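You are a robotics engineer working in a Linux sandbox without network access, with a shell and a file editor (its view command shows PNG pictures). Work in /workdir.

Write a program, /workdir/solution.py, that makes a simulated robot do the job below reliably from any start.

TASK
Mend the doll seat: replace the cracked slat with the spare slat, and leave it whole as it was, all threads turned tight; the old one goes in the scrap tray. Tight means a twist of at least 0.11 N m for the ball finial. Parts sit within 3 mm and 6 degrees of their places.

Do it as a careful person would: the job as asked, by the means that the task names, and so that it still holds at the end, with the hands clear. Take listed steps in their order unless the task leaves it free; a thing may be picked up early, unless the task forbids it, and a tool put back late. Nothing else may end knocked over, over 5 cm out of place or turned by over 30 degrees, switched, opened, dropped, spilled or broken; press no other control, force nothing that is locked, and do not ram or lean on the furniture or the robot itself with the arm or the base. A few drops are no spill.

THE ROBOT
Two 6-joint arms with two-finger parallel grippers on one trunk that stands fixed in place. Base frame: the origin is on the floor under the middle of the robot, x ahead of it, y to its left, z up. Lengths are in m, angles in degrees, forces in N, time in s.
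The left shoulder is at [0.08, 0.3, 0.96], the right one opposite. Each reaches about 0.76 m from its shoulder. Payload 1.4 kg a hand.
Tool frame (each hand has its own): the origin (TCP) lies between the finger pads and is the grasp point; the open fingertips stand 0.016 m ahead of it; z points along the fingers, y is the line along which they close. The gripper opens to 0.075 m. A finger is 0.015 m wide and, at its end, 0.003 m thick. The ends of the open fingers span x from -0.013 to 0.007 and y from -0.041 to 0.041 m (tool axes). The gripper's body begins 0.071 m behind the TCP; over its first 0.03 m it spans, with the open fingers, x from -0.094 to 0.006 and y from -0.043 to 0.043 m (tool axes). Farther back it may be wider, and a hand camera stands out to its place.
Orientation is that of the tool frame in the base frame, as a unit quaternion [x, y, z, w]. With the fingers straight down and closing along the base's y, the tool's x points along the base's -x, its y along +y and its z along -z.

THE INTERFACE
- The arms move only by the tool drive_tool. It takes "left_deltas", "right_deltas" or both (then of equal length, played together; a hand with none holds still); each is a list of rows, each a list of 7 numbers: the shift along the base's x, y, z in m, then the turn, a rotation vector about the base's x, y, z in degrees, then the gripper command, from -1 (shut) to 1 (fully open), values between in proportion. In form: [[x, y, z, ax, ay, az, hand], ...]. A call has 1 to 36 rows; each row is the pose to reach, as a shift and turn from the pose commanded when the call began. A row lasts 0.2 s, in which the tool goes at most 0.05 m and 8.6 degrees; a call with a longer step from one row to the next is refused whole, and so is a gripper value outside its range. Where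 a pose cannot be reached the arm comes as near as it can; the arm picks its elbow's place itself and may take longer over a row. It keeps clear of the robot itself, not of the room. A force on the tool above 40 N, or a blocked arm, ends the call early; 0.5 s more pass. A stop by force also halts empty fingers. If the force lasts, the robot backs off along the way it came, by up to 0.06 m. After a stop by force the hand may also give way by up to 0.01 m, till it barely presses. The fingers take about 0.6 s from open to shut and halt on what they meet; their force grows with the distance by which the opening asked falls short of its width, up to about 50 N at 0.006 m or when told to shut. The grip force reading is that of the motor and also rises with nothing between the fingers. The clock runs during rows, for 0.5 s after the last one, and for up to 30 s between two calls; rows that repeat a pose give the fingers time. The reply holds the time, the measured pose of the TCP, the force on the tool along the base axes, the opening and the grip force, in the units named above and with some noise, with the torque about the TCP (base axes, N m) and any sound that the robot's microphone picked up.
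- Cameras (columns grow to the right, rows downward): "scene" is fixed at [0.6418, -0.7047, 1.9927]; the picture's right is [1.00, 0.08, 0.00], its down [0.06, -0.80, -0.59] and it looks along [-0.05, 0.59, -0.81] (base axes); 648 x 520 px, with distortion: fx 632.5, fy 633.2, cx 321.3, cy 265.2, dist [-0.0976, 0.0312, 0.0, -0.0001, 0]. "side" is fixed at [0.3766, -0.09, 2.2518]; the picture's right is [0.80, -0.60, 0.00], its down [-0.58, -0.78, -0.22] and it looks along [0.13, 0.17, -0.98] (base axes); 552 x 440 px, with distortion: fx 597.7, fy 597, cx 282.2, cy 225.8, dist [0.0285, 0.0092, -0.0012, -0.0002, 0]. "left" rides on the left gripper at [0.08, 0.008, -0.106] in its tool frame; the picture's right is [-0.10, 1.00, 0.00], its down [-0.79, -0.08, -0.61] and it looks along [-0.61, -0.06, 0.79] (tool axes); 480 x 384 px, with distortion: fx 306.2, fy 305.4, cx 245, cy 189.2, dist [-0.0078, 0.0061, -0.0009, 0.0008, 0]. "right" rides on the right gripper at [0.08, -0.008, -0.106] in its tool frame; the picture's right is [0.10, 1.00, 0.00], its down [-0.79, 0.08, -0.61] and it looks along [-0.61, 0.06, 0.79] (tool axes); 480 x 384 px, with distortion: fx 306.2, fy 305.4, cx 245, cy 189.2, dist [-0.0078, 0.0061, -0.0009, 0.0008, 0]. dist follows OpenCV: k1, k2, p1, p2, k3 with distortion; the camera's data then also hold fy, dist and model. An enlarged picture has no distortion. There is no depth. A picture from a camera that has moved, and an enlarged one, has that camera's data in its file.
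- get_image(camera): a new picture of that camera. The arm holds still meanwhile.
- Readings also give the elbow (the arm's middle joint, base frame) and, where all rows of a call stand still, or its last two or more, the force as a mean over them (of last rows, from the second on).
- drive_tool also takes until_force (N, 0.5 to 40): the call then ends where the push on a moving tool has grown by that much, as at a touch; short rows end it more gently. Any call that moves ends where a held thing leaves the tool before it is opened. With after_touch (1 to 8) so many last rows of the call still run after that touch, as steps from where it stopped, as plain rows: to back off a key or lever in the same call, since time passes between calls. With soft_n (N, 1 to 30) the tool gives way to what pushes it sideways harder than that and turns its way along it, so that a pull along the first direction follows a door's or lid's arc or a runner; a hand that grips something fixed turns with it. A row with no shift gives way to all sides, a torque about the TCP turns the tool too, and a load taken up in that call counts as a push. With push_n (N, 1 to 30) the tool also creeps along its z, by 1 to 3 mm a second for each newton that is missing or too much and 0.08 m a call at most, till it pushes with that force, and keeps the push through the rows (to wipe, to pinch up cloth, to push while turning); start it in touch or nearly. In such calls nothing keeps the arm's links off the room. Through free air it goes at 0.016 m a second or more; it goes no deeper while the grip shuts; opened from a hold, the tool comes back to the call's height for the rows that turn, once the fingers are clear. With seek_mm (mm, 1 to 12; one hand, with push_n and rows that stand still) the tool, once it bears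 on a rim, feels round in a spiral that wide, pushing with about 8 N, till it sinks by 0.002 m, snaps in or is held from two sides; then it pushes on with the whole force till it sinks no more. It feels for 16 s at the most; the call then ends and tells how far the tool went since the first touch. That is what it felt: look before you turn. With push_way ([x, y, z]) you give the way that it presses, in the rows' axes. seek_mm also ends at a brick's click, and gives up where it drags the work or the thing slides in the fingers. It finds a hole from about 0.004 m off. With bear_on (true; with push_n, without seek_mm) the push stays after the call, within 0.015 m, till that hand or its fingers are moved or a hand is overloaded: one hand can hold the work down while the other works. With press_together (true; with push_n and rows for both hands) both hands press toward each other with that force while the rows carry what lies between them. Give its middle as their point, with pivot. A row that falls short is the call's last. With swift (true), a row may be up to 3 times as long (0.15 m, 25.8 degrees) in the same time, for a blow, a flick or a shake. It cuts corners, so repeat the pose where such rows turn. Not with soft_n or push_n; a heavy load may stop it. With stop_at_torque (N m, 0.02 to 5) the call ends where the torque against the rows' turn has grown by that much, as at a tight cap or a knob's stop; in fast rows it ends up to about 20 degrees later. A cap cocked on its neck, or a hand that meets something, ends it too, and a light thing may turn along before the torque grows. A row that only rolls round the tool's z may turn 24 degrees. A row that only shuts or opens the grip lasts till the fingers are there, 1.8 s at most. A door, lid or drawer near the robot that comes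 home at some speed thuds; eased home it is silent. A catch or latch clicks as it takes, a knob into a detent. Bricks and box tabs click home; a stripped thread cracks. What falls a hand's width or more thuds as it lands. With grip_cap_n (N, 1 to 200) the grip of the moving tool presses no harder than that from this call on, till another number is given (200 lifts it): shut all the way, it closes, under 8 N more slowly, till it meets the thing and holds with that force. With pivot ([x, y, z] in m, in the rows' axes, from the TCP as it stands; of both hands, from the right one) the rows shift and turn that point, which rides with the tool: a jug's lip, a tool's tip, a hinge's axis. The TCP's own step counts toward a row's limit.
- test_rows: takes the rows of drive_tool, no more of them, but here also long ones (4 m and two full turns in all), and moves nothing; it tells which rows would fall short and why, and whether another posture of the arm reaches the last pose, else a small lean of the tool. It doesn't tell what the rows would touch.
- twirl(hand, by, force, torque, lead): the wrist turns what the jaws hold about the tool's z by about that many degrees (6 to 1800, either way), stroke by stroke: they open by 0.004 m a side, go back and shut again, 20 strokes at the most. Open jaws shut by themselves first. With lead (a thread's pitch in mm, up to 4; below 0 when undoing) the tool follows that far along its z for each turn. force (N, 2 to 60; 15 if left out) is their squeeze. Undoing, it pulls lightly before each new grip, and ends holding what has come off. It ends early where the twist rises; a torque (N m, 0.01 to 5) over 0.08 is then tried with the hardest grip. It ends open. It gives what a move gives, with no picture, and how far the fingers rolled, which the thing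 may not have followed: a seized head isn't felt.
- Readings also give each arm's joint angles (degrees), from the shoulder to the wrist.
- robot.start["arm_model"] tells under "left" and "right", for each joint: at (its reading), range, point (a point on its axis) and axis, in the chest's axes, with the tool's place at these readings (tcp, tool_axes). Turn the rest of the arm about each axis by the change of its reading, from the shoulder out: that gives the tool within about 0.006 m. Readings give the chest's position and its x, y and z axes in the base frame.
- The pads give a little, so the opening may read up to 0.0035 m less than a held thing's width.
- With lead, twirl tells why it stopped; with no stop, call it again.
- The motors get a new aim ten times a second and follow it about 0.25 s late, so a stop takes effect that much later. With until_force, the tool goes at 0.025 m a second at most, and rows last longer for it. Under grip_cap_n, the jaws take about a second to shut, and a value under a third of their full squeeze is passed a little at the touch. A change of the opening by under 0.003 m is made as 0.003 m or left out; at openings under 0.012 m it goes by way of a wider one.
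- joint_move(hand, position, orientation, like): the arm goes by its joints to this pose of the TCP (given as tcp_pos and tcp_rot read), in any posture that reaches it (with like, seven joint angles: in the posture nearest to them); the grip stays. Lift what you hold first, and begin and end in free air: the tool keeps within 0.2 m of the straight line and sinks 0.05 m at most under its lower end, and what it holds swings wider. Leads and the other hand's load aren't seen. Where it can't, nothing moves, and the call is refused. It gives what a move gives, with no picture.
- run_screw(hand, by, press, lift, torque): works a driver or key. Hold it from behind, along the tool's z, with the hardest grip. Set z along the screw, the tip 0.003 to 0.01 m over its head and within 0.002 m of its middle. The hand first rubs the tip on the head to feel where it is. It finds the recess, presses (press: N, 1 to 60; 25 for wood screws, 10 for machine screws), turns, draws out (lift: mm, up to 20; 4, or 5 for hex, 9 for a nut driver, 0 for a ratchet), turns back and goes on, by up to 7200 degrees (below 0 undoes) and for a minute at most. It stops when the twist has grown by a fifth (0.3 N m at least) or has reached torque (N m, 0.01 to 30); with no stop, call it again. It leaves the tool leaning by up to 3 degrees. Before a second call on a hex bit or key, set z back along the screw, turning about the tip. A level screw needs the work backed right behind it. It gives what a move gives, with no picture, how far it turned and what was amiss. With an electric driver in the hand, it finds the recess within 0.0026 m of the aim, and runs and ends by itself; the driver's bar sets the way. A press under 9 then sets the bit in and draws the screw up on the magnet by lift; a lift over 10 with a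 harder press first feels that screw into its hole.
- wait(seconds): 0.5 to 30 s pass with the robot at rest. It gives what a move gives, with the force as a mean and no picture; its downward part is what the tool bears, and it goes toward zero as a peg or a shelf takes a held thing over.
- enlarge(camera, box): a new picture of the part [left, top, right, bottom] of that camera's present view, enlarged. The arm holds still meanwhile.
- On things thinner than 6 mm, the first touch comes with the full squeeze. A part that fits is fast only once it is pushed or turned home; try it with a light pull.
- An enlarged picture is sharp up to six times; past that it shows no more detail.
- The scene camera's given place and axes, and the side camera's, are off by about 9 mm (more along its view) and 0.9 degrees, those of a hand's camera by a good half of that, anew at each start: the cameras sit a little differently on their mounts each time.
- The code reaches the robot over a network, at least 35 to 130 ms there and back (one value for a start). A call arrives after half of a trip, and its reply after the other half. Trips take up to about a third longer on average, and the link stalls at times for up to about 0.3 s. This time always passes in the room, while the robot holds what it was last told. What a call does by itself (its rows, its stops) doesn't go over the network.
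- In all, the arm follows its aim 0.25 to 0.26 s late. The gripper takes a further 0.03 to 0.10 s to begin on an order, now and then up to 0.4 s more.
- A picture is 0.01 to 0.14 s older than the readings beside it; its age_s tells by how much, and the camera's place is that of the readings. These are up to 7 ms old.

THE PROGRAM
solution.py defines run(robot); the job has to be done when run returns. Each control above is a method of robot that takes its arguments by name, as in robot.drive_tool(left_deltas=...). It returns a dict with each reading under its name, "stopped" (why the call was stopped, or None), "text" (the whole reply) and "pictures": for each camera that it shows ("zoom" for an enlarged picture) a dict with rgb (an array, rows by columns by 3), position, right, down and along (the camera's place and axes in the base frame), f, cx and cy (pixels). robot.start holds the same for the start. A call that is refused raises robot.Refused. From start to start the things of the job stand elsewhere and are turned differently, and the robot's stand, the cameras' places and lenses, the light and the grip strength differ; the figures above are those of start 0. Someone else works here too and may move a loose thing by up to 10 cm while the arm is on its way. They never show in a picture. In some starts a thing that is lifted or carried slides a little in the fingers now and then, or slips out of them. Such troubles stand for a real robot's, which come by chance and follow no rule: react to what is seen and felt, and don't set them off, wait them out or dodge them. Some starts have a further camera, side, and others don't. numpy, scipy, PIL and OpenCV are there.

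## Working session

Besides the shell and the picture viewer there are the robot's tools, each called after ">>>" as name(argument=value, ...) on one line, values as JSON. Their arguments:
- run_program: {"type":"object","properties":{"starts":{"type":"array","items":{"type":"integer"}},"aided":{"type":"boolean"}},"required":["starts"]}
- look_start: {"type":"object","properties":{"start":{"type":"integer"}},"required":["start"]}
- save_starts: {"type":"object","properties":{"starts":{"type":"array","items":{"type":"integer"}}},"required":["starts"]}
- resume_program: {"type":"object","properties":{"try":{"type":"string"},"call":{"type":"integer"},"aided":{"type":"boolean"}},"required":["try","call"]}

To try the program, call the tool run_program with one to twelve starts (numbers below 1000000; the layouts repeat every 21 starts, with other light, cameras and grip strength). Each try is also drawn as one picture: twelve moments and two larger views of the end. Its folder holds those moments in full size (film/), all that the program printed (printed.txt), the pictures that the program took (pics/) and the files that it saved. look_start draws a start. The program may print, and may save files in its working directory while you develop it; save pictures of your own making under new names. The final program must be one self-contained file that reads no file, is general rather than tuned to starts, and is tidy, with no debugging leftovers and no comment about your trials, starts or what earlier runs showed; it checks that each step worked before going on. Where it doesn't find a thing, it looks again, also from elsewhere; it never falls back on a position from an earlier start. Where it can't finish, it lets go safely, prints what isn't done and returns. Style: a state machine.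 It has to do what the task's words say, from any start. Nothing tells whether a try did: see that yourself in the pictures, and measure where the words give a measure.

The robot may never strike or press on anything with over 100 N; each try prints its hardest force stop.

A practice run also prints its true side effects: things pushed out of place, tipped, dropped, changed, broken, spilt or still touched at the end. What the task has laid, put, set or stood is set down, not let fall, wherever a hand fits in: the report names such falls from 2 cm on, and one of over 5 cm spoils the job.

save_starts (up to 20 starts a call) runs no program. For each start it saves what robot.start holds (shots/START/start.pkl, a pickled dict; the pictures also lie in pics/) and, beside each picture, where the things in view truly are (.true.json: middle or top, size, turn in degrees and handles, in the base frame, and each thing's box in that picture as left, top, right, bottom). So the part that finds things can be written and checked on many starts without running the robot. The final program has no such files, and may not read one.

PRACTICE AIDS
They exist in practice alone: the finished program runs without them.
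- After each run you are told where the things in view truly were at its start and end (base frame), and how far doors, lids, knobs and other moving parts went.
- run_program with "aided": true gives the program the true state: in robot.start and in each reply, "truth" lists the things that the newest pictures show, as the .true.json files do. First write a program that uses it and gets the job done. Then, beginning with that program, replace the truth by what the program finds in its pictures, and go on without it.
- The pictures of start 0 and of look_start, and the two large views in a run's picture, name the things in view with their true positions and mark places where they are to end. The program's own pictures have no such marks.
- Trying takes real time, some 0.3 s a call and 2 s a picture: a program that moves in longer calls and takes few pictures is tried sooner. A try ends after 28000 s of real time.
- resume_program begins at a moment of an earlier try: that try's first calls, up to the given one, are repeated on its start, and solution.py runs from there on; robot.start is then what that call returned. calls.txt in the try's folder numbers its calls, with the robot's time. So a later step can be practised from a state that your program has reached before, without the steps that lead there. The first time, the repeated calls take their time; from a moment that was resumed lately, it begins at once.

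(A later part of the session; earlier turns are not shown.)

```bash
cd /workdir/dev; cat p5_scene.py
```

```text
# ---------------------------------------------------------------- the things on the table

PITCH, THREAD = 1.0 * MM, 6.1 * MM
TIGHT, THREAD_RATE = 0.21, 0.013   # the twist aimed for, in N m, and its rise for each degree
HARD, PRESS = 50, 20               # grip, and the push that keeps the seat from turning along, in N
BALL = np.array([0, 0, 0.0191])
STAND_TOP, STUD_TOP = 0.009, 0.189
SEAT_MIDDLE = np.array([0, -0.059, 0])
EASY = 10                          # degrees left to the joints' limits that count as ample
SEAT_TOP = TABLE + 0.211
SEATED, PARKED, HELD, SCRAPPED = "seated", "parked", "held", "scrapped"
JOLTS = [(x * 0.012, y * 0.012) for x, y in ((0, 1), (0, -1), (1, 0), (-1, 0))]
STANDING = spread(2, 2, 0.2, 0.5, 0.2, 2)
GRIPPED, SLIDING = spread(1, 0.5, 1, 1, 1.5, 1), spread(2, 0.5, 2, 1, 3, 1)

# width: between the pads; entry: height on the seat at which it engages; reach: from its middle to where it does
Kind = namedtuple("Kind", "shape width entry depth reach squeeze offsets grips")


def bar_grips(*choices):
    """Grips from either end, each given by mm back from the middle, mm up from the foot, and pitch."""
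    return [turn(z=sense) @ shift(-back * MM, 0, up * MM) @ fingers_down(0, pitch)
            for back, up, pitch in choices for sense in (0, 180)]


def ball_grip(yaw, pitch):
    return shift(*BALL) @ fingers_down(yaw, pitch) @ shift(0.001, 0, -0.007)


SLATS = Kind(SLAT, 0.008, 0.166, 0.0035, 0.062, 30, np.array([(0, 0), (0, 0), (0, 0.5), (0, -0.5), (0, 0), (0, 0.9), (0, -0.9)]) * MM,
             bar_grips((22, 29, 15), (16, 31, 20), (22, 32.5, 15), (16, 33, 20), (12, 33, 30), (20, 32, 0)))
END_GRIPS = bar_grips((0, 32, 0), (-20, 32, 0), (-40, 32, 0), (-40, 33, -12), (-45, 33, -24), (-45, 33, -36))
RAILS = Kind(RAIL, 0.022, STUD_TOP, 0.0035, 0.072, 30, np.array([(0, 0), (1, 0), (-1, 0), (0, 0), (0, 0.8), (0, -0.8), (2, 0), (-2, 0)]) * MM, bar_grips((12, 20, 10), (15, 20, 20), (15, 20, 30)))
SEAT_GRIPS = bar_grips((2, 20, 10), (2, 20, 20), (2, 20, 0))
FINIALS = Kind(FINIAL, 0.0238, STUD_TOP, 0.0015, 0.0, 20, np.zeros((4, 2)), [])


class Missing(Trouble):
    """A thing is not where it was."""

    def __init__(self, thing):
        super().__init__(f"the {thing.name} is not where it was")
        self.thing = thing


class Thing(Body):
    """Something that stands on the table."""

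    def __init__(self, name, shape, local, sigma=None):
        super().__init__(local, shape, sigma=sigma)
        self.name, self.status, self.known = name, PARKED, False


class Part(Thing):
    """A piece that comes off the seat."""

    def __init__(self, name, kind, home):
        super().__init__(name, kind.shape, home)
        self.kind, self.home, self.grip = kind, home, None
        self.undone, self.tight = 0.0, True

    @property
    def homes(self):
        """Its place in the seat, one and the other way round."""
        return self.home, self.home @ turn(z=180)

    def course(self, home):
        """The two ends of its way in or out, given the lower one."""
        return [home, raised(home, STUD_TOP - self.home[2, 3])]

    def hang(self, status, parent, sigma):
        """Leave the part where it is, but let it go with another body from now on."""
        self.status, self.known = status, True
        self.place(self.world if parent is None else inverse(parent.world) @ self.world, parent, sigma)


class Scene:
    """Where everything is, kept up to date from the hands' cameras."""

    def __init__(self, arms):
        self.arms = arms
        self.seat = Thing("seat", FRAME, on_table(0, 0), spread(3, 3, 0.1, 0.1, 0.1, 2))
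        self.stand = Thing("slat stand", STAND, on_table(0, 0), spread(1, 1, 0.1, 0.1, 0.1, 0.5))
        self.tray = Thing("scrap tray", TRAY, on_table(0, 0), spread(3, 3, 0.1, 0.1, 0.1, 1.5))
        self.slats = [Part(f"{name} slat", SLATS, shift(z=0.064 + 0.034 * level))
                      for level, name in enumerate(("lowest", "middle", "top"))]
        self.rail = Part("top rail", RAILS, shift(z=0.166))
        self.finials = [Part(f"{name} finial", FINIALS, shift(x, 0, 0.180))
                        for name, x in (("first", -0.072), ("second", 0.072))]
        for part in (*self.slats, self.rail, *self.finials):
            self.put_home(part)
        self.spare = Part("spare slat", SLATS, shift(z=TABLE + STAND_TOP))
        self.spare.sigma = STANDING
        self.work_place = None
        self.parts = [*self.slats, self.rail, *self.finials, self.spare]

    @property
    def things(self):
        """Everything whose place is known."""
        return [thing for thing in (self.seat, self.stand, self.tray, *self.parts)
                if (self.seat if thing.status == SEATED else thing).known]

    def group(self, root):
        return [root] + [part for part in self.parts if part.parent is root]

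    def put_home(self, part, height=None):
        part.status = SEATED
        local = part.home if height is None else shift(z=height - part.home[2, 3]) @ part.home
        rise = 2.0 if part.kind is FINIALS else 0.5
        part.place(local, self.seat, spread(0.3, 0.3, rise, 0.3, 0.3, 0.3))

    def put_aside(self, part):
        x, y = carry(inverse(self.stand.world), part.world[:3, 3])[:2]
        on_stand = abs(x) < 0.11 and abs(y) < 0.14
        level = on_table(*part.world[:2, 3], heading(part.world)) @ shift(z=STAND_TOP * on_stand)
        part.place(level)
        part.hang(PARKED, None, STANDING)

    def on_seat(self, part):
        return inverse(self.seat.world) @ part.world

    def held(self, arm):
        return [part for part in self.parts if part.parent is arm.body]

    def other_hands(self, arm):
        """The bodies that make up the other hand, as it stands now."""
        hands = [(Body(other.tool, WRIST), other.opening) for other in self.arms if other is not arm]
        return [body for hand, opening in hands for body in (hand, *hand_pieces(hand, opening))]

    def best_fit(self, trials, bodies, target, enough):
        """Run trials, each of which sets up and gives a fit, and keep the poses of the one that suits the target best."""
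        before, best = [(body, body.local) for body in bodies], None
        for trial in trials:
            for body, local in before:
                body.local = local
            fit = trial()
            found, expected = fit.support(*target)
            score = fit.score(target) + 0.3 * fit.score()
            if best is None or score > best[0]:
                best = score, fit, found, expected, [body.local for body in bodies]
            if found >= enough * expected and best[1] is fit:
                break
        for body, local in zip(bodies, best[4]):
            body.local = local
        return best[1:4]

    def look(self, arm, target, details=(), blur=8.0, loose=None):
        """Fit the hand and the things to a new picture, and to enlargements round (body, point, zoom) details.

        A loose part is one that may have swivelled between the pads."""
        shot, things, hand = arm.shoot(), self.things, arm.body
        for other in self.arms:
            other.body.sigma = None
        hand.place(arm.tool, sigma=arm.uncertainty())
        for thing in things:
            if thing.status == PARKED:
                thing.expected = thing.local
        views, before = [shot.view(hand)], [(body, body.local) for body in things + [hand]]
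        views[0].screens += self.other_hands(arm)

        def trial(x, y, width):
            hand.local = hand.expected @ shift(x, y)
            return Fit(views, things, width)

        starts = [(0, 0, blur), (0, 0, 4.0), (0, 0, 24.0)] + [(x, y, 10.0) for x, y in JOLTS]
        fit, found, expected = self.best_fit([partial(trial, *start) for start in starts], things + [hand],
                                             self.group(target), 0.75)
        if expected >= 12 and found < 0.45 * expected:
            show(fit, self, arm)  # dev
            for body, local in before:
                body.local = local
            raise Missing(target)
        if loose:
            gripped = loose.local

            def swivel(angle):
                loose.place(shift(z=0.008) @ turn(y=angle) @ shift(z=-0.008) @ gripped, hand, SLIDING)
                return Fit(views, things, 5.0)

            self.best_fit([partial(swivel, angle) for angle in (0, 6, -6, 12, -12, 20, -20)], things + [hand], [loose], 2)
            note("swivel", mmdeg(gap(gripped, loose.local)))  # dev
            loose.expected = loose.local
        if details:
            views += [arm.shoot(views[0].box(carry(body.world, point), zoom)).view(hand) for body, point, zoom in details]
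            fit = Fit(views, things, 5.0)
        arm.believe(hand.world, shot.angles)
        show(fit, self, arm)  # dev
        return fit

    def find(self, root, shots, least):
        """Search these pictures for a thing with at least so many edge points; tells whether it is there."""
        root.known = False
        group, others, sigma = self.group(root), self.things, root.sigma
        tools = [shot.tool() for shot in shots]
        views = [shot.view(tool) for shot, tool in zip(shots, tools)]
        options = [(*guess, view) for view in views for guess in guesses(view, root, group, others, 3)]
        options.sort(key=lambda option: -option[0])

        def trial(frame, view):
            root.place(frame, sigma=spread(25, 25, 0.1, 0.1, 0.1, 12))
            return Fit([view], group + others, 16.0)

        before = [(body, body.local) for body in group + others]
        fit, found, expected = self.best_fit([partial(trial, *option[1:]) for option in options[:8]],
                                             group + others + tools, group, 2)
        note("find", root.name, found, expected, views.index(fit.views[0]))  # dev
        root.known = found >= max(least, 0.6 * expected)
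        if root.known:
            shot = shots[views.index(fit.views[0])]
            shot.arm.believe(fit.views[0].camera.parent.world, shot.angles)
        else:
            for body, local in before:
                body.local = local
        root.place(root.local, sigma=sigma)
        return root.known

    def adjust(self, shots, blur):
        """Make the arms' errors and the places of the large things agree with all these pictures."""
        roots, sightings = [thing for thing in (self.seat, self.stand, self.tray) if thing.known], []
        for shot in shots:
            tool, before = shot.tool(), [(thing, thing.local) for thing in self.things]
            fit = Fit([shot.view(tool)], self.things, blur)
            for root in roots:
                found, expected = fit.support(*self.group(root))
                if found >= max(40, 0.65 * expected):
                    sightings.append((shot, root, inverse(root.world) @ tool.world))
            for thing, local in before:
                thing.local = local
        arms, frames = list(dict.fromkeys(shot.arm for shot in shots)), [root.local for root in roots]

        def misfit(values):
            errors, moves = values[:9 * len(arms)].reshape(-1, 9), values[9 * len(arms):].reshape(-1, 3)
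            for arm, error in zip(arms, errors):
                error = arm.likely_errors @ error
                arm.error, arm.offset = error[:6], error[6:]
            for root, frame, (x, y, yaw) in zip(roots, frames, moves):
                root.local = frame @ shift(0.03 * x, 0.03 * y) @ turn(z=6 * yaw)
            return np.concatenate([values] + [gap(shot.arm.forward(shot.angles)[0], root.world @ tool)
                                              / spread(3, 3, 3, 0.6, 0.6, 0.6) for shot, root, tool in sightings])

        result = least_squares(misfit, np.zeros(9 * len(arms) + 3 * len(roots)), loss="soft_l1", f_scale=2, max_nfev=12)
        misfit(result.x)
        covariance = np.linalg.inv(result.jac.T @ result.jac)
        for at, arm in zip(range(0, 99, 9), arms):
            arm.doubt = arm.likely_errors @ covariance[at:at + 9, at:at + 9] @ arm.likely_errors.T
        note("adjust", len(sightings), round(result.cost, 1))  # dev

    def clearance(self, tool, opening, load=(), ignore=()):
        """The gap that the hand at this pose, with its (part, grip) load, leaves to everything else."""
        hand = Body(tool, WRIST)
        movers = [hand, *hand_pieces(hand, opening)] + [Body(inverse(grip), part.shape, hand) for part, grip in load]
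        skipped = [part for part, _ in load] + list(ignore)
        return clearance(movers, [thing for thing in self.things if thing not in skipped] + [Body(np.eye(4), TRUNK)])
```

```bash
cd /workdir/dev; sed -n 1,290p p6_work.py
```

```text
# ---------------------------------------------------------------- working with one hand

def azimuth(arm, position):
    out = position - arm.chain.points[0]
    return np.arctan2(out[1], out[0]) / DEG


def sideways(miss, reach):
    """How far a miss in place and heading puts the worse end of a thing off."""
    return np.linalg.norm(miss[:2]) + reach * abs(miss[5])


class Stroke:
    """A turn of the hand about the upright through the ball between its fingers, as far as the arm can go."""

    def __init__(self, arm, ball, angle, pull):
        grasp = arm.tool
        centre = carry(grasp, carry(inverse(grasp), ball) * [1, 0, 1])
        self.arm, self.sense, self.done = arm, np.sign(angle), 0.0
        self.angles, self.path = [0.0], [arm.joints()]
        for part in np.linspace(0, 1, int(abs(angle) / 2.5) + 2)[1:]:
            axis = shift(*centre + part * (pull + [0, 0, PITCH * angle / 360])) @ turn(z=part * angle)
            angles = arm.angles_for(axis @ shift(*-centre) @ grasp, self.path[-1])
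            if arm.chain.room(angles) < 0.5:
                break
            self.angles.append(part * abs(angle))
            self.path.append(angles)

    @property
    def finished(self):
        return abs(self.done) >= self.angles[-1]

    def advance(self, angle, press, ease=False):
        """Turn on by so many degrees at the most while pressing down; gives the twist felt."""
        begin = abs(self.done)
        end = min(begin + abs(angle), self.angles[-1])
        marks = np.linspace(begin, end, int((end - begin) / 7.4) + 2)
        self.arm.bear(np.array([np.interp(marks, self.angles, joint) for joint in np.transpose(self.path)]).T, press, ease)
        self.done = self.sense * end
        return self.arm.reading("moment")[2]


class Worker:
    """What one hand can do with the parts, checked by its camera."""

    def __init__(self, arm, scene):
        self.arm, self.scene, self.focus = arm, scene, None

    def look(self, *details, blur=8.0):
        return self.scene.look(self.arm, self.focus, details, blur)

    def tool_for(self, body, goal):
        """The tool pose that takes this body, which goes with the hand, to the goal."""
        return goal @ inverse(body.world) @ self.arm.body.world

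    # ---- getting about

    def leaned(self, tool, floor=0.0):
        """This pose, leaned outward till the arm reaches it and lifted till the fingers and their load clear a floor."""
        arm = self.arm
        out = turn(z=azimuth(arm, tool[:3, 3]))
        hanging = np.concatenate([[[0, 0, 0.02]]] + [carry(part.local, solid.points)
                                                     for part in self.scene.held(arm) for solid in part.shape])
        for lean in range(0, 60, 3):
            frame = out @ turn(y=-lean) @ inverse(out) @ pose(matrix=tool[:3, :3])
            frame[:3, 3] = *tool[:2, 3], max(tool[2, 3], floor - carry(frame, hanging)[:, 2].min())
            if arm.room(frame) > 3:
                return frame
        raise Trouble(f"the {arm.side} arm cannot reach {tool[:3, 3].round(3)}")

    def aloft(self, tool):
        """A pose over this one, clear of the trunk, from which the hand and its load pass over the seat."""
        out = (tool[:3, 3] - self.arm.chain.points[0]) * [1, 1, 0]
        return self.leaned(shift(*out * max(0.0, 0.23 / np.linalg.norm(out) - 1)) @ tool, SEAT_TOP + 0.025)

    def fly(self, goal):
        """Go up, and across by the joints to a pose over the goal."""
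        arm = self.arm
        path = arm.plan([self.aloft(arm.tool)], 0.12)
        over = arm.angles_for(self.aloft(goal))
        count = int(np.abs(over - path[-1]).max() / (6 * DEG)) + 1
        arm.go(path + list(np.linspace(path[-1], over, count + 1)[1:]))
        arm.anchor()

    def travel(self, goal, focus):
        """Come down to a pose that follows what the camera sees of the focus."""
        self.focus = focus
        self.fly(goal())
        self.look(blur=16.0)
        self.arm.move(self.leaned(goal()), speed=0.12)
        return self.look(blur=12.0)

    def peek(self, bearing, distance, height, yaw):
        """A picture from a pose given round the shoulder."""
        self.fly(shift(*self.arm.chain.points[0][:2], height) @ turn(z=bearing) @ shift(distance) @ fingers_down(yaw))
        return self.arm.shoot()

    def align(self, body, goal, tolerance, reach=0.0, details=(), rise=1.5 * MM):
        """Bring the hand, or the part in it, to a pose that follows what the camera sees."""
        arm = self.arm
        for _ in range(14):
            miss = gap(body.world, goal())
            off, lean = sideways(miss, reach), np.linalg.norm(miss[3:5]) / DEG
            note("align", mmdeg(miss))  # dev
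            if off < tolerance and abs(miss[2]) < rise and lean < 2.0:
                return True
            if off > 5 * MM or abs(miss[2]) > 4 * MM or lean > 2.0:
                arm.move(self.tool_for(body, goal()), speed=0.04)
            else:
                arm.nudge(self.wrist_step(body, miss * [1, 1, 1, 0, 0, reach > 0], abs(miss[2]) > 0.7 * rise))
            self.look(*details, blur=5.0)
        return False

    def wrist_step(self, body, miss, with_shoulder=False):
        """The change of the wrist's joints that makes good a small miss in place and heading; the shoulder mends height."""
        rows, joints = ([0, 1, 2, 5], [1, 3, 4, 5]) if with_shoulder else ([0, 1, 5], [3, 4, 5])
        change = np.zeros(6)
        change[joints] = np.linalg.solve(self.arm.jacobian(body.world[:3, 3])[np.ix_(rows, joints)], miss[rows])
        return change

    # ---- taking and setting down

    def reach(self, grip, frames):
        """Degrees left to the joints' limits where the hand holds something in these poses by this grip."""
        return min(self.arm.room(raised(frame @ grip, rise)) for frame in frames for rise in (0, 0.012))

    def suits(self, part, grip, frames):
        """Whether the hand reaches the part in these poses by this grip without touching anything else."""
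        return self.reach(grip, frames) > 3 and all(
            self.scene.clearance(frame @ grip, part.kind.width + 0.018, ignore=[part]) > 2.5 * MM for frame in frames)

    def seat_grips(self, part, home):
        """The grips that take the part between this place in the seat and the seat's top, the easy ones first."""
        frames = part.course(self.scene.seat.world @ home)
        grips = [grip for grip in part.kind.grips if self.suits(part, grip, frames)]
        return sorted(grips, key=lambda grip: -min(EASY, self.reach(grip, frames)))

    def lifts(self, part, grip, frame):
        """Whether this grip takes the part off the table at this pose."""
        return self.suits(part, grip, [frame, raised(frame, 0.03)]) and self.arm.permits(
            [self.leaned(raised(frame @ grip, rise)) for rise in (0.2, 0.1, 0.05, 0)])

    def home_for(self, part):
        """The place in the seat, one or the other way round, to which the hand can take the part that it holds."""
        grip, seat = inverse(part.local), self.scene.seat.world
        if part.kind is FINIALS:
            return part.home @ turn(z=self.sweep(part)[2] + 180 - heading(seat) - heading(grip))
        return next((home for home in part.homes if self.suits(part, grip, part.course(seat @ home))), None)

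    def grip_for(self, part):
        """A grip for the parked part: one that also serves at the seat, else one nearer its far end."""
        if part.kind is FINIALS:
            pitch = self.sweep(part)[0]
            grips = [part.grip] + [ball_grip(yaw, pitch) for yaw in range(0, 360, 30)]
        else:
            grips = [grip for home in part.homes for grip in self.seat_grips(part, home)] + END_GRIPS
        for grip in grips:
            if self.lifts(part, grip, part.world):
                return grip
        raise Trouble(f"the {part.name} is out of reach")

    def work_place(self):
        """Where the seat should stand for the work: where it is, unless the arm hardly gets over it there."""
        scene, seat = self.scene, self.scene.seat.world
        middle = shift(*carry(seat, SEAT_MIDDLE))
        inward = turn(z=azimuth(self.arm, seat[:3, 3]))[:3, 0]

        def ease(place):
            if clearance([Body(place, FRAME)], [scene.stand, scene.tray]) < 0.015 and place is not seat:
                return -90.0
            return min(EASY, *(max(self.reach(grip, part.course(place @ part.home)) for grip in part.kind.grips[:4])
                               for part in (scene.rail, scene.slats[0])))

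        return max([seat] + [shift(*-way * inward) @ middle @ turn(z=yaw) @ inverse(middle) @ seat
                             for way, angle in ((0.02, 0), (0.02, 10), (0.03, 18)) for yaw in (angle, -angle)], key=ease)

    def slide_seat(self, place):
        """Take the seat by its top rail and slide it to this place."""
        arm, scene, rail = self.arm, self.scene, self.scene.rail
        frames = [rail.world, place @ rail.home]
        grips = [grip for grip in SEAT_GRIPS if self.suits(rail, grip, frames[:1])]
        if not grips:
            raise Trouble("the seat is out of reach")
        self.close_on(rail, max(grips, key=lambda grip: min(EASY, self.reach(grip, frames))), HARD)
        riding = inverse(arm.tool) @ scene.seat.world
        arm.move(raised(place @ inverse(riding), 1 * MM), speed=0.02)
        arm.relax()
        now = arm.tool @ riding
        scene.seat.place(on_table(*now[:2, 3], heading(now)), sigma=scene.seat.sigma)
        self.let_go(rail, scene.put_home)
        tr(arm.link, "frame")  # dev

    def close_on(self, part, grip, force):
        """Grip the part where it is."""
        arm = self.arm
        arm.set_opening(part.kind.width + 0.018)
        self.travel(lambda: raised(part.world @ grip, 0.03), part.parent or part)
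        self.align(arm.body, lambda: self.leaned(raised(part.world @ grip, 0.025)), 3 * MM, rise=8 * MM)
        arm.move(part.world @ grip, speed=0.05)
        self.look()
        self.align(arm.body, lambda: part.world @ grip, 1.0 * MM, 0.03)
        self.clasp(part, force)
        self.look()

    def take(self, part, grip):
        self.close_on(part, grip, part.kind.squeeze)
        self.hold(part)

    def clasp(self, part, force):
        if abs(self.arm.close(force) - part.kind.width + 1.5 * MM) > 3.5 * MM:
            raise Trouble(f"the {part.name} is not between the fingers")

    def hold(self, part):
        part.hang(HELD, self.arm.body, GRIPPED)

    def measure(self, part):
        """Look closely at how the part lies in the fingers."""
        self.hold(part)
        self.scene.look(self.arm, self.focus, self.details(part), loose=part)
        self.hold(part)

    def details(self, part):
        if part.kind is FINIALS:
            return [(part, (0, 0, 0.004), 4)]
        return [(part, (end * part.kind.reach, 0, 0.008), 3) for end in (-1, 1)]

    def draw_out(self, part):
        """Lift the part in the hand straight off the seat."""
        scene, arm = self.scene, self.arm
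        while scene.on_seat(part)[2, 3] < STUD_TOP + 2 * MM:
            height = scene.on_seat(part)[2, 3]
            step = min(0.04, STUD_TOP + 8 * MM - height)
            arm.move(self.tool_for(part, scene.seat.world @ raised(part.home, height + step - part.home[2, 3])), speed=0.03)
            self.look(blur=12.0)
            note("out", mmdeg(gap(part.home, scene.on_seat(part)))); tr(arm.link, part.name[-4:], "frame")  # dev
            if scene.on_seat(part)[2, 3] < height + step / 3:
                raise Trouble(f"the {part.name} does not come out")

    def lift(self, part):
        """Lift the part in the hand off the table."""
        self.arm.move(raised(self.arm.tool, 0.03), speed=0.04)
        self.look()

    def places(self, part):
        """Poses in which the part could stand aside, the better ones first."""
        stand = self.scene.stand.world
        if part.kind is FINIALS:
            spots = [(x, y, STAND_TOP) for x in (0.093, -0.093) for y in (0.09, 0.025, -0.09)]
            spots += [(x, 0.29, 0) for x in (0.1, 0.03, -0.04)]
            return [shift(*carry(stand, spot)) @ turn(z=azimuth(self.arm, carry(stand, spot)) + yaw)
                    for spot in spots for yaw in (0, 45, -45, 90, -90)]
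        lanes = [(x, y, 0) for y in (0.245, 0.2, 0.16) for x in (0.04, 0, 0.08)]
        lanes += [(x, y, STAND_TOP) for y in (0.122, 0.06, -0.122) for x in (0, -0.02, 0.02)]
        return [stand @ shift(*lane) @ turn(z=sense) for lane in lanes for sense in (0, 180)]

    def place_for(self, part, grip):
        """The first free place where this grip sets the part down and the usual ones take it again."""
        scene = self.scene
        others = [other for other in scene.parts if other.status == PARKED and other.known and other is not part]
        for place in self.places(part):
            probe = [Body(place, part.shape)]
            if (clearance(probe, others) > 0.012 and clearance(probe, [scene.seat]) > 0.03
                    and self.lifts(part, grip, place)
                    and any(self.lifts(part, usual, place) for usual in part.kind.grips[:2] or [grip])):
                return place
        return None

    def set_down(self, part, place):
        """Stand the part in the hand at this place and let go of it."""
        arm, stand = self.arm, self.scene.stand
        local = inverse(stand.world) @ place
        part.grip = inverse(part.local)
        self.travel(lambda: self.tool_for(part, stand.world @ raised(local, 0.025)), stand)
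        self.measure(part)
        arm.move(self.tool_for(part, stand.world @ raised(local, 0.004)), speed=0.03)
        arm.touch_down()
        self.look()
        note("down", mmdeg(gap(stand.world @ local, part.world))); tr(arm.link, part.name[-4:])  # dev
        self.let_go(part, self.scene.put_aside)

    def let_go(self, part, settle):
        """Open, rise off the part and see that it stays."""
        arm = self.arm
        arm.set_opening(part.kind.width + 0.018)
        settle(part)
        self.focus = part.parent or part
        arm.move(self.leaned(raised(arm.tool, 0.03)), speed=0.06)
        return self.look()
```

```bash
cd /workdir/dev; sed -n 291,520p p6_work.py
```

```text
    def lay_in_tray(self, slat):
        """Stand the slat, which is held by its lower edge, on its back in the tray, and let go of it."""
        arm, scene, tray = self.arm, self.scene, self.scene.tray

        def tool(place, height):
            return self.leaned(self.tool_for(slat, tray.world @ place), TABLE + 0.004 + height)

        def room(place):
            try:
                return scene.clearance(tool(place, 0.012), 0.024, [(slat, inverse(slat.local))]) - 0.1 * np.linalg.norm(place[:2, 3])
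            except Trouble:
                return -1.0

        out = turn(z=azimuth(arm, tray.world[:3, 3]) - heading(tray.world))
        place = max((out @ shift(-back, side) @ turn(z=yaw) @ UPSIDE_DOWN for back in (0, 0.02)
                     for side in (-0.015, 0, 0.015) for yaw in (-105, -90, -75, 75, 90, 105)), key=room)
        note("tray place", mmdeg(gap(UPSIDE_DOWN, place)), room(place))  # dev
        self.travel(lambda: tool(place, 0.045), tray)
        self.measure(slat)
        arm.move(tool(place, 0.008), speed=0.04)
        arm.touch_down()
        self.look()
        tr(arm.link, "crack")  # dev
        arm.set_opening(0.03)
        slat.hang(SCRAPPED, None, None)
        slat.known = False
        arm.move(arm.tool @ shift(z=-0.015), self.leaned(raised(arm.tool @ shift(z=-0.03), 0.05)), speed=0.05)
        self.look()

    def blemishes(self, slats):
        """For each seated slat, how strongly a line across its face stands out."""
        arm, scene = self.arm, self.scene
        middle = carry(scene.seat.world, [0, 0, 0.118])
        tools = [shift(*middle) @ fingers_down(heading(scene.seat.world) + side + askew, 25) @ shift(0.017, 0, -0.15)
                 for askew in (0, -20, 20, -35, 35) for side in (-90, 90)]
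        self.focus = scene.seat
        self.fly(next((tool for tool in tools if arm.room(tool) > 8), tools[0]))
        self.look(blur=16.0)
        view = self.look((scene.seat, (0, 0, 0.118), 2.5)).views[-1]
        cv2.imwrite("crack.png", view.rgb[..., ::-1].astype(np.uint8))  # dev
        scores = []
        for slat in slats:
            side = np.sign(carry(inverse(slat.world), view.camera.world[:3, 3])[1])
            x, z = np.meshgrid(np.arange(-0.05, 0.05, 0.0005), np.arange(0.011, 0.023, 0.0005))
            points = carry(slat.world, np.dstack([x, np.full_like(x, side * 0.004), z]))
            face = np.log(read_image(cv2.GaussianBlur(view.rgb, (0, 0), 1.2), view.project(points)) + 10)
            unevenness = np.linalg.norm(face - median_filter(face, (1, 25, 1)), axis=2)
            scores.append(float(np.median(unevenness.max(1))))
        return scores

    # ---- putting parts into the seat

    def enter(self, part, home):
        """Start the part in the hand into its grooves or on to its studs."""
        arm, scene, kind = self.arm, self.scene, part.kind
        ahead = np.sign(part.local[0, 0]) * -1.0

        def over(height):
            return scene.seat.world @ raised(home, kind.entry + height - home[2, 3])

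        def poised():
            """Just over the entry, off to the side by as much as sinking will swing it in."""
            swing = arm.jacobian(part.world[:3, 3])[:3, 1]
            frame = over(0.003) @ shift(*offset)
            if kind is SLATS:
                frame = frame @ shift(-ahead * 1 * MM, 0, 3 * MM) @ turn(y=ahead * 2.6)
            return shift(*swing[:2] / swing[2] * (self.ends(part).min() - kind.entry)) @ frame

        clear = STUD_TOP - kind.entry + 0.007
        self.travel(lambda: self.tool_for(part, over(clear + 0.007)), scene.seat)
        self.measure(part)
        for offset in kind.offsets:
            self.align(part, lambda: over(clear), 1.5 * MM, kind.reach, rise=3 * MM)
            arm.move(self.tool_for(part, over(0.007 if kind is SLATS else 0.004) @ turn(y=ahead * 2.6 * (kind is SLATS))), speed=0.02)
            self.measure(part)
            self.align(part, poised, 0.3 * MM, kind.reach, self.details(part))
            tr(arm.link, part.name[-4:], "frame")  # dev
            push = np.zeros(6)
            if kind is SLATS:
                arm.sink(self.ends(part).min() - kind.entry + 4.5 * MM)
                self.measure(part)
                note("half", mmdeg(gap(over(0), part.world)), (self.ends(part) - kind.entry) * 1e3); tr(arm.link, part.name[-4:], "frame")  # dev
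                push = self.wrist_step(part, np.r_[part.world[:3, 0] * ahead * 5 * MM, 0, 0, 0])
            arm.sink(self.ends(part).max() - kind.entry + 7 * MM, push)
            self.measure(part)
            note("sunk", mmdeg(gap(over(0), part.world)), (self.ends(part) - kind.entry) * 1e3); tr(arm.link, part.name[-4:], "frame")  # dev
            if self.ends(part).max() < kind.entry - kind.depth:
                return
            arm.move(raised(arm.tool, 0.008), speed=0.02)
            arm.move(self.tool_for(part, over(clear)), speed=0.02)
            self.measure(part)
        raise Trouble(f"the {part.name} does not go in")

    def ends(self, part):
        """How high on the seat the part's two ends are."""
        return carry(self.scene.on_seat(part), [(-part.kind.reach, 0, 0), (part.kind.reach, 0, 0)])[:, 2]

    def slide_home(self, part, home):
        """Lower the entered part to its place and let go of it."""
        arm, scene = self.arm, self.scene
        for _ in range(8):
            height = scene.on_seat(part)[2, 3] - home[2, 3]
            note("home", mmdeg(gap(home, scene.on_seat(part)))); tr(arm.link, part.name[-4:], "frame")  # dev
            if height < 1.0 * MM:
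                break
            arm.move(self.tool_for(part, scene.seat.world @ raised(home, max(height - 0.04, -1.5 * MM))), speed=0.03)
            self.look(blur=10.0)
        else:
            raise Trouble(f"the {part.name} sticks on its way down")
        arm.relax()
        self.let_go(part, scene.put_home)

    # ---- threads

    def sweep(self, finial):
        """The pitch of the hand that gives the longest stroke round this finial, with the stroke's two headings."""
        arm, seat, best = self.arm, self.scene.seat.world, None
        frames = [shift(*raised(seat @ finial.home, rise)[:3, 3]) for rise in (0, 0.018)]
        middle = azimuth(arm, frames[0][:3, 3])
        for pitch in (0, 10, 20, 30, 36):
            half = 0
            while half < 85 and all(arm.at_ease(frame @ ball_grip(middle + side * (half + 5), pitch))
                                    for frame in frames for side in (-1, 0, 1)):
                half += 5
            if best is None or half > best[0] + 5:
                best = half, pitch
        return best[1], middle - best[0], middle + best[0]

    def round_ball(self, finial, pitch, yaw):
        return shift(*finial.world[:3, 3]) @ ball_grip(yaw, pitch)

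    def surround(self, finial, sense):
        """Bring the open fingers about the ball, ready for a stroke in this sense; gives the stroke's angle."""
        arm, scene = self.arm, self.scene
        pitch, *ends = self.sweep(finial)
        if ends[1] - ends[0] < 30:
            raise Trouble(f"the {finial.name} is out of reach")
        yaw = ends[sense < 0]
        if np.linalg.norm(arm.tool[:3, 3] - carry(finial.world, BALL)) > 0.02:
            arm.set_opening(0.04)
            self.travel(lambda: raised(self.round_ball(finial, pitch, yaw), 0.03), scene.seat)
        else:
            arm.set_opening(0.037)
            out = azimuth(arm, finial.world[:3, 3])
            now = out + wrap(heading(arm.tool) + 180 - out)
            headings = np.linspace(now, yaw, int(abs(now - yaw) / 7.4) + 2)[1:]
            arm.move(*[self.round_ball(finial, pitch, angle) for angle in headings])
            note("lagerr", (arm.aim - arm.motors()) / DEG, pitch, round(ends[1] - ends[0]))  # dev
            self.look()
        self.align(arm.body, lambda: self.round_ball(finial, pitch, yaw), 2.0 * MM, rise=3.0 * MM)
        note("height", round(finial.local[2, 3] * 1e3, 2), round(finial.undone * 1e3, 2)); tr(arm.link, "finial", "frame")  # dev
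        return sense * (ends[1] - ends[0])

    def stroke(self, finial, angle):
        """A turn of the gripped finial, which also draws the seat back if it has wandered."""
        scene = self.scene
        pull = (carry(scene.work_place, finial.home[:3, 3]) - finial.world[:3, 3]) * [1, 1, 0]
        length = np.clip(np.linalg.norm(pull) - 3 * MM, 0, 3 * MM) * (1.0 * MM < finial.undone < THREAD - 1.5 * MM)
        return Stroke(self.arm, carry(finial.world, BALL), angle, pull * length / (np.linalg.norm(pull) + 1e-9))

    def turned(self, finial, angle):
        """Book a turn of the finial along its thread."""
        finial.undone += PITCH * angle / 360
        self.scene.put_home(finial, max(finial.home[2, 3], finial.local[2, 3] + PITCH * angle / 360))

    def unscrew(self, finial):
        """Turn the finial off its stud; ends with it in the hand."""
        while finial.undone < 1.7 * THREAD:
            angle = self.surround(finial, 1)
            self.clasp(finial, HARD if finial.tight else finial.kind.squeeze)
            stroke = self.stroke(finial, angle)
            if finial.tight:
                stroke.advance(0.5, PRESS)
                stroke.advance(20, PRESS)
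                finial.tight = False
            stroke.advance(angle, 2, ease=True)
            self.turned(finial, stroke.done)
            if finial.undone > THREAD - 0.5 * MM and self.comes_off(finial):
                return
        raise Trouble(f"the {finial.name} does not come off")

    def comes_off(self, finial):
        """Lift the gripped finial a little and see whether the seat stays behind."""
        arm, scene = self.arm, self.scene
        self.look()
        height = finial.local[2, 3]
        self.hold(finial)
        arm.move(raised(arm.tool, 0.006), speed=0.02)
        self.look(blur=12.0)
        note("lift", mmdeg(gap(finial.home, scene.on_seat(finial)))); tr(arm.link, "finial", "frame")  # dev
        if scene.on_seat(finial)[2, 3] > height + 2 * MM:
            return True
        arm.move(raised(arm.tool, -0.005), speed=0.02)
        scene.put_home(finial, height)
        return False

    def screw(self, finial):
        """Turn the finial down its stud till it is tight, and leave it."""
        arm = self.arm
        while finial.undone > 1.0 * MM:
            angle = max(self.surround(finial, -1), -360 * (finial.undone - 0.9 * MM) / PITCH)
            self.clasp(finial, finial.kind.squeeze)
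            stroke = self.stroke(finial, angle)
            stroke.advance(angle, 4, ease=True)
            self.turned(finial, stroke.done)
        stroke = self.stroke(finial, self.surround(finial, -1))
        idle = []
        while not stroke.finished:
            idle.append((stroke.advance(12, 0), -stroke.done))
        idle, angles = np.transpose(idle)
        note("idle", idle)  # dev
        while not finial.tight:
            if finial.undone < -3 * MM:
                raise Trouble(f"the {finial.name} does not get tight")
            angle = self.surround(finial, -1)
            self.clasp(finial, HARD)
            stroke, felt = self.stroke(finial, angle), [0.0]
            while not stroke.finished and not finial.tight:
                twist = stroke.advance(np.clip((TIGHT - felt[-1]) / THREAD_RATE * 0.7, 2.5, 12), PRESS)
                felt.append(twist - np.interp(-stroke.done, angles, idle))
                finial.tight = min(felt[-2:]) > 0.85 * TIGHT and felt[-1] > TIGHT
            note("felt", round(stroke.done), np.array(felt[1:]))  # dev
            arm.relax()
            self.turned(finial, stroke.done)
        self.let_go(finial, self.scene.put_home)
        tr(arm.link, "finial", "frame")  # dev
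```

```bash
cd /workdir/dev; cat p7_job.py dbg.py xdev.py e26.py; cat fm.py mont.py
```

```text
# ---------------------------------------------------------------- the job

# Where the hands look from: bearing and distance from the shoulder, height, heading of the camera.
LEFT_VIEWS = [(40, 0.34, 0.98, 0), (45, 0.33, 1.02, -95), (20, 0.28, 1.03, -55), (-20, 0.27, 1.03, 0),
              (-15, 0.30, 1.02, 95), (20, 0.36, 1.02, 110)]
RIGHT_VIEWS = [(30, 0.42, 1.0, 10), (20, 0.36, 1.0, 0), (35, 0.42, 1.0, 30), (15, 0.38, 1.0, 50)]
RIGHT_REST = (0, 0.3, 1.0, 0)
UPSIDE_DOWN = shift(z=0.034) @ turn(x=180)


class Job:
    """The state machine: what is known of the parts decides which step comes next."""

    def __init__(self, robot):
        self.link = Link(robot)
        self.scene = Scene([Arm(self.link, side) for side in ("left", "right")])
        self.left, self.right = (Worker(arm, self.scene) for arm in self.scene.arms)
        self.cracked = self.seat_place = None

    def in_the_way(self):
        """The parts that must come off before the cracked slat, in that order."""
        scene = self.scene
        return [*scene.finials, scene.rail, *scene.slats[:scene.slats.index(self.cracked):-1]]

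    def next_step(self):
        scene = self.scene
        if self.seat_place is None:
            return self.survey,
        if self.cracked is None:
            return self.find_crack,
        if scene.work_place is None:
            return self.draw_near,
        if self.cracked.status != SCRAPPED:
            for part in self.in_the_way():
                if part.status != PARKED:
                    return (self.remove if part.status == SEATED else self.park), part
            if self.cracked.status == SEATED:
                return self.remove, self.cracked
            if self.cracked.status == PARKED:
                return self.fetch, self.cracked
            return (self.scrap if scene.held(self.right.arm) else self.hand_over), self.cracked
        for part in [scene.spare, *self.in_the_way()[::-1]]:
            if part.status == PARKED:
                return self.fetch, part
            if part.status == HELD:
                return (self.park if self.left.home_for(part) is None else self.fit), part
            if part.kind is FINIALS and not part.tight:
                return self.left.screw, part
        if self.displaced():
            return self.left.slide_seat, self.seat_place
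        return None

    def displaced(self):
        """Whether the seat stands well off the place where it was found."""
        miss = gap(self.scene.seat.world @ shift(*SEAT_MIDDLE), self.seat_place @ shift(*SEAT_MIDDLE))
        return np.linalg.norm(miss[:2]) > 0.028 or abs(miss[5]) > 16 * DEG

    # ---- states

    def survey(self):
        """Look over the table with both hands and find the seat, the stand, the spare and the tray."""
        scene = self.scene
        left = [self.left.peek(*view) for view in LEFT_VIEWS]
        right = [self.right.peek(*view) for view in RIGHT_VIEWS]
        self.right.peek(*RIGHT_REST)
        dumpshots(left + right)  # dev
        for shots in (left, right):
            good = shots[0].arm.calibrate(shots)
            note("calibrate", good, shots[0].arm.mount[:3, 3] * 1e3)  # dev
        for thing, shots, least in ((scene.stand, left, 60), (scene.seat, left, 60), (scene.tray, right, 40)):
            if not scene.find(thing, shots, least):
                raise Missing(thing)
        if scene.stand.world[:2, 1] @ (scene.stand.world[:2, 3] - self.left.arm.chain.points[0][:2]) < 0:
            scene.stand.place(scene.stand.local @ turn(z=180), sigma=scene.stand.sigma)
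        for blur in (20.0, 10.0):
            scene.adjust(left + right, blur)
        if not scene.find(scene.spare, left, 10):
            raise Missing(scene.spare)
        scene.spare.place(scene.spare.local @ turn(z=180 * (scene.spare.local[:3, 0] @ scene.stand.local[:3, 0] < 0)), sigma=STANDING)
        self.seat_place = scene.seat.world

    def find_crack(self):
        """See which slat has a line across its face."""
        scene = self.scene
        scores = self.left.blemishes(scene.slats)
        note("crack", np.array(scores))  # dev
        if max(scores) < 3 * sorted(scores)[-2]:
            raise Trouble("no slat is plainly cracked")
        self.cracked = scene.slats[int(np.argmax(scores))]
        scene.spare.home = self.cracked.home

    def draw_near(self):
        """Bring the seat within easy reach."""
        place = self.left.work_place()
        if not np.allclose(place, self.scene.seat.world):
            self.left.slide_seat(place)
        self.scene.work_place = self.scene.seat.world

    def remove(self, part):
        if part.kind is FINIALS:
            self.left.unscrew(part)
        else:
            grips = self.left.seat_grips(part, part.home)
            if not grips:
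                raise Trouble(f"the {part.name} is out of reach")
            self.left.take(part, grips[0])
        self.left.draw_out(part)

    def park(self, part):
        place = self.left.place_for(part, inverse(part.local))
        if place is None:
            raise Trouble(f"there is no room for the {part.name}")
        note("place", mmdeg(gap(np.eye(4), inverse(self.scene.stand.world) @ place)))  # dev
        self.left.set_down(part, place)

    def fetch(self, part):
        self.left.take(part, self.left.grip_for(part))
        self.left.lift(part)

    def fit(self, part):
        home = self.left.home_for(part)
        self.left.enter(part, home)
        if part.kind is FINIALS:
            self.scene.put_home(part, self.scene.on_seat(part)[2, 3])
            part.undone = THREAD
        else:
            self.left.slide_home(part, home)

    def hand_over(self, slat):
        """Pass the slat, held flat between the shoulders, to the hand that reaches the tray."""
        left, right = self.left, self.right
        held = inverse(slat.local)
        grip = max((turn(z=sense) @ UPSIDE_DOWN @ shift(0.035, 0, 0.024) @ fingers_down(0, 20) for sense in (0, 180)),
                   key=lambda grip: grip[:3, 0] @ held[:3, 0])
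        sense = turn(z=180 * (held[0, 0] > 0))
        meeting = max((shift(x, 0, 1.1) @ turn(z=yaw) @ turn(x=-90) @ sense for x in (0.38, 0.42, 0.46) for yaw in (0, 10)),
                      key=lambda frame: min(left.arm.room(frame @ held), right.arm.room(frame @ grip)))
        left.focus = right.focus = slat
        left.fly(meeting @ held)
        left.measure(slat)
        right.arm.set_opening(0.045)
        right.fly(slat.world @ grip @ shift(z=-0.08))
        right.look(blur=24.0)
        for distance in (0.04, 0.0):
            right.arm.move(slat.world @ grip @ shift(z=-distance), speed=0.05)
            right.look()
        right.align(right.arm.body, lambda: slat.world @ grip, 3 * MM, rise=2.5 * MM)
        right.clasp(slat, slat.kind.squeeze)
        right.look()
        left.arm.set_opening(0.04)
        right.hold(slat)
        left.arm.move(left.arm.tool @ shift(z=-0.07), speed=0.06)
        left.peek(*LEFT_VIEWS[0])
        right.measure(slat)

    def scrap(self, slat):
        """Set the slat down in the tray."""
        self.right.lay_in_tray(slat)
        self.right.peek(*RIGHT_REST)
def draw(fit,view,scale=2,maps=False):
    im=view.rgb
    if maps: im=np.dstack([view.maps[RED]+view.maps[WOOD],view.maps[GREEN]+view.maps[WOOD]*.6,view.maps[IVORY]*.6])*255
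    im=cv2.resize(im.clip(0,255).astype(np.uint8)[...,::-1],None,fx=scale,fy=scale,interpolation=cv2.INTER_CUBIC)
    for o in (fit.outlines if fit else []):
        if o.view is not view: continue
        P=(view.project(carry(o.body.world,o.points))+.5)*scale-.5;m,s=o.pull(1.0)
        for p,k,b in zip(P,s,o.border):
            cv2.circle(im,tuple((p*8).round().astype(int)),8,((0,255,0) if b else (255,255,0)) if k>.5 else (0,0,255),-1,cv2.LINE_AA,3)
    if view.screens:
        g=np.stack(np.meshgrid(np.arange(0,view.size[0],3),np.arange(0,view.size[1],3)),-1)
        m=(view.cast([],g.reshape(-1,2))[1]==HAND).reshape(g.shape[:2]).astype(np.uint8)
        for c in cv2.findContours(m,cv2.RETR_LIST,cv2.CHAIN_APPROX_NONE)[0]: cv2.polylines(im,[(c*3*scale).astype(np.int32)],True,(255,0,255),1)
    return im
import pickle,io,base64,time,traceback
np.set_printoptions(precision=2,suppress=True,linewidth=200)
def mmdeg(e): return np.r_[e[:3]*1e3,e[3:]/DEG].round(2)
NOW=[0];SHOT=[0];DRAW=[True];PROF={}
def log(*a):
    with open('log.txt','a') as f: print(*a,file=f)
def note(*a): log(f'{NOW[0]:.0f}',*a)
def show(fit,scene,arm):
    SHOT[0]+=1;n=arm.link.robot.n
    if DRAW[0]:
        ims=[cv2.resize(draw(fit,v,1),(480,384)) for v in fit.views];cv2.imwrite(f'f{n:04d}.jpg',np.hstack(ims))
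    names=[('seat',scene.seat),('stand',scene.stand),('tray',scene.tray)]+[(p.name.replace(' ','')[:6],p) for p in scene.parts]
    S=[(k,*fit.support(b)) for k,b in names]
    log(f'      look#{n}',(arm.error/DEG).round(1),'seat',(scene.seat.world[:2,3]*1e3).round(),round(heading(scene.seat.world)),' '.join(f'{k}:{a}/{b}' for k,a,b in S if b))
def rep(tag,a): log(tag,NOW[0],a.side,(a.tool[:3,3]*1e3).round(1),'F',a.reading('force'),'M',a.reading('moment'),'op',a.opening,a.reading('grasp_force'))
def keep(name,arm,box=None):
    p=arm.link.picture(arm.side,box)
    pickle.dump(dict(pic=dict(p),tool=arm.tool,mount=arm.mount,opening=arm.opening,neutral=arm.neutral,read={k:v for k,v in arm.link.readings.items() if k not in('pictures','text')}),open(name+'.pkl','wb'))
    cv2.imwrite(name+'.png',p['rgb'][...,::-1])
def szoom(link,name,P,half=54,cam='scene'):
    p=link.robot.get_image(camera=cam)['pictures'][cam]
    L=carry(inverse(camera_pose(p)),P);u,v=L[:2]/L[2]*p['f']+[p['cx'],p['cy']];h,w=p['rgb'].shape[:2];hv=half*h/w
    u=np.clip(u,half,w-half);v=np.clip(v,hv,h-hv);z=link.picture(cam,[u-half,v-hv,u+half,v+hv]);cv2.imwrite(name+'.png',z['rgb'][...,::-1])
def _names(): return {id(v):k for k,v in globals().items() if isinstance(v,type) and v.__module__==Body.__module__ or k in('FRAME','RAIL','SLAT','FINIAL','STAND','TRAY','SLATS','RAILS','FINIALS')}
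class Counter:
    def __init__(s,r,n=0): s.r=r;s.n=n;s.start=r.start;s.Refused=r.Refused;s.truth=[]
    def __getattr__(s,k):
        def f(**a):
            s.n+=1;t=time.time();r=getattr(s.r,k)(**a);e=PROF.setdefault(k,[0,0]);e[0]+=1;e[1]=round(e[1]+time.time()-t,1)
            NOW[0]=r.get('time_s',NOW[0])
            if k=='get_image': s.truth=r.get('truth',[])
            for key in r:
                if key not in KEYS and r[key] is not None and not key.startswith(('left_','right_')) and not any(w in key for w in('joints allow','taken','every row','times;')): log('   REPLY',s.n,key,str(r[key])[:200])
            return r
        return f
KEYS={'time_s','pictures','text','truth','chest position','chest axes'}
def checkpoint(job,tag=''):
    N=_names();rb=job.link.robot
    class P(pickle.Pickler):
        def persistent_id(s,o): return 'robot' if o is rb else N.get(id(o))
    job.link.readings={k:v for k,v in job.link.readings.items() if k!='pictures'}
    with open(f'cp_{rb.n}.pkl','wb') as f: P(f).dump(job)
    log(f'## cp {rb.n} {tag} t={job.link.readings["time_s"]}')
def restore(robot):
    rb=Counter(robot,CP_N)
    class U(pickle.Unpickler):
        def persistent_load(s,k): return rb if k=='robot' else globals()[k]
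    return U(io.BytesIO(base64.b64decode(CP))).load()
def tr(link,*names):
    near=np.array(link.readings['left_tcp_pos'])
    r=[(t['name'][:7],*(np.array(t['centre'])*1e3).round().astype(int).tolist(),t['yaw'],t['tilt']) for t in link.robot.truth if any(n in t['name'] for n in names) and 'centre' in t and 'stand' not in t['name'] and ('slat' not in names or np.linalg.norm(t['centre']-near)<.06 or 'frame' in t['name'])]
    if r: log('      truth',*r)

def dump(name,arm,box=None):
    p=arm.link.picture(arm.side,box);p=dict(p)
    pickle.dump(dict(pic=p,side=arm.side,tool=arm.tool,motors=arm.motors(),error=arm.error,mount=arm.mount,opening=arm.opening,neutral=arm.neutral,truth=arm.link.robot.truth),open(name+'.pkl','wb'))

def dumpshots(shots):
    pickle.dump(([(s.arm.side,s.angles,s.opening,dict(s.picture)) for s in shots],{k:v for k,v in shots[0].arm.link.robot.start.items()}),open('shots.pkl','wb'))
def drive(robot,until=None,job=None):
    j=job or (restore(robot) if CP else Job(Counter(robot)))
    try:
        while True:
            st=j.next_step()
            if st is None: break
            tag=st[0].__name__+' '+' '.join(getattr(a,'name','') for a in st[1:])
            if until and until in tag: break
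            checkpoint(j,tag);st[0](*st[1:])
    except Exception as e:
        log('EXC',traceback.format_exc()[-1500:]);print('EXC',repr(e)[:200])
        return None
    checkpoint(j,'end');log(PROF);return j
def resume(robot):
    j=restore(robot)
    if not hasattr(j.scene,'work_place'): j.scene.work_place=j.seat_place;j.left.arm.lag=USUAL_LAG.copy()
    return j
def observer(j,P,dist=.30):
    R=j.right;best=None;out=azimuth(R.arm,P)
    for ang in(0,15,30):
      for up in(10,25):
        cam=shift(*P)@turn(z=out+ang)@turn(y=90+up)@turn(z=-90)@shift(z=-dist);T=cam@inverse(R.arm.mount)
        for roll in(0,180,90,-90):
            T=cam@turn(z=roll)@inverse(R.arm.mount);r=min(R.arm.room(T),15)+ang*.01
            if T[2,3]>.8 and(best is None or r>best[0]): best=r,T,ang,up,roll
    log('observer',best[0],best[2:]);R.arm.set_opening(.075);R.fly(best[1]);R.arm.move(best[1])
def watch(j,name,P,zoom=2):
    a=j.right.arm;L=carry(inverse(a.tool@a.mount),P);uv=L[:2]/L[2]*306+[245,189];h=np.array([240,192])/zoom;uv=np.clip(uv,h,[480,384]-h)
    cv2.imwrite(name+'.png',j.link.picture('right',[*(uv-h),*(uv+h)])['rgb'][...,::-1])
def run(robot): drive(robot,UNTIL,resume(robot) if CP else None)
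UNTIL=None
# fm.py run cols frames...  (first 480 px of each frame unless suffixed +)
import sys,cv2,glob;sys.path.insert(0,'/workdir/dev')
from mont import mont
ims=[]
for n in sys.argv[3:]:
    im=cv2.imread(f'/workdir/runs/{sys.argv[1]}/f{int(n.strip("+")):04d}.jpg')
    for k in range(im.shape[1]//480 if n.endswith('+') else 1):
        i=im[:,480*k:480*k+480].copy();cv2.putText(i,n,(4,16),0,.55,(0,255,255),1);ims.append(i)
mont(ims,'/workdir/v/a.png',int(sys.argv[2]))
import sys,cv2,numpy as np
def mont(files,out,cols=3,scale=1.0,label=True):
    ims=[]
    for f in files:
        im=cv2.imread(f) if isinstance(f,str) else f
        if scale!=1: im=cv2.resize(im,None,fx=scale,fy=scale,interpolation=cv2.INTER_AREA if scale<1 else cv2.INTER_CUBIC)
        if label and isinstance(f,str): cv2.putText(im,f.split('/')[-1][:-4],(4,16),0,0.55,(0,255,255),1)
        ims.append(im)
    H=max(i.shape[0] for i in ims);W=max(i.shape[1] for i in ims)
    ims=[cv2.copyMakeBorder(i,0,H-i.shape[0],0,W-i.shape[1],0) for i in ims]
    cols=min(cols,len(ims))
    while len(ims)%cols: ims.append(np.zeros_like(ims[0]))
    cv2.imwrite(out,np.vstack([np.hstack(ims[i:i+cols]) for i in range(0,len(ims),cols)]))
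if __name__=='__main__':
    mont(sys.argv[3:],'/workdir/v/a.png',int(sys.argv[1]),float(sys.argv[2]))
```

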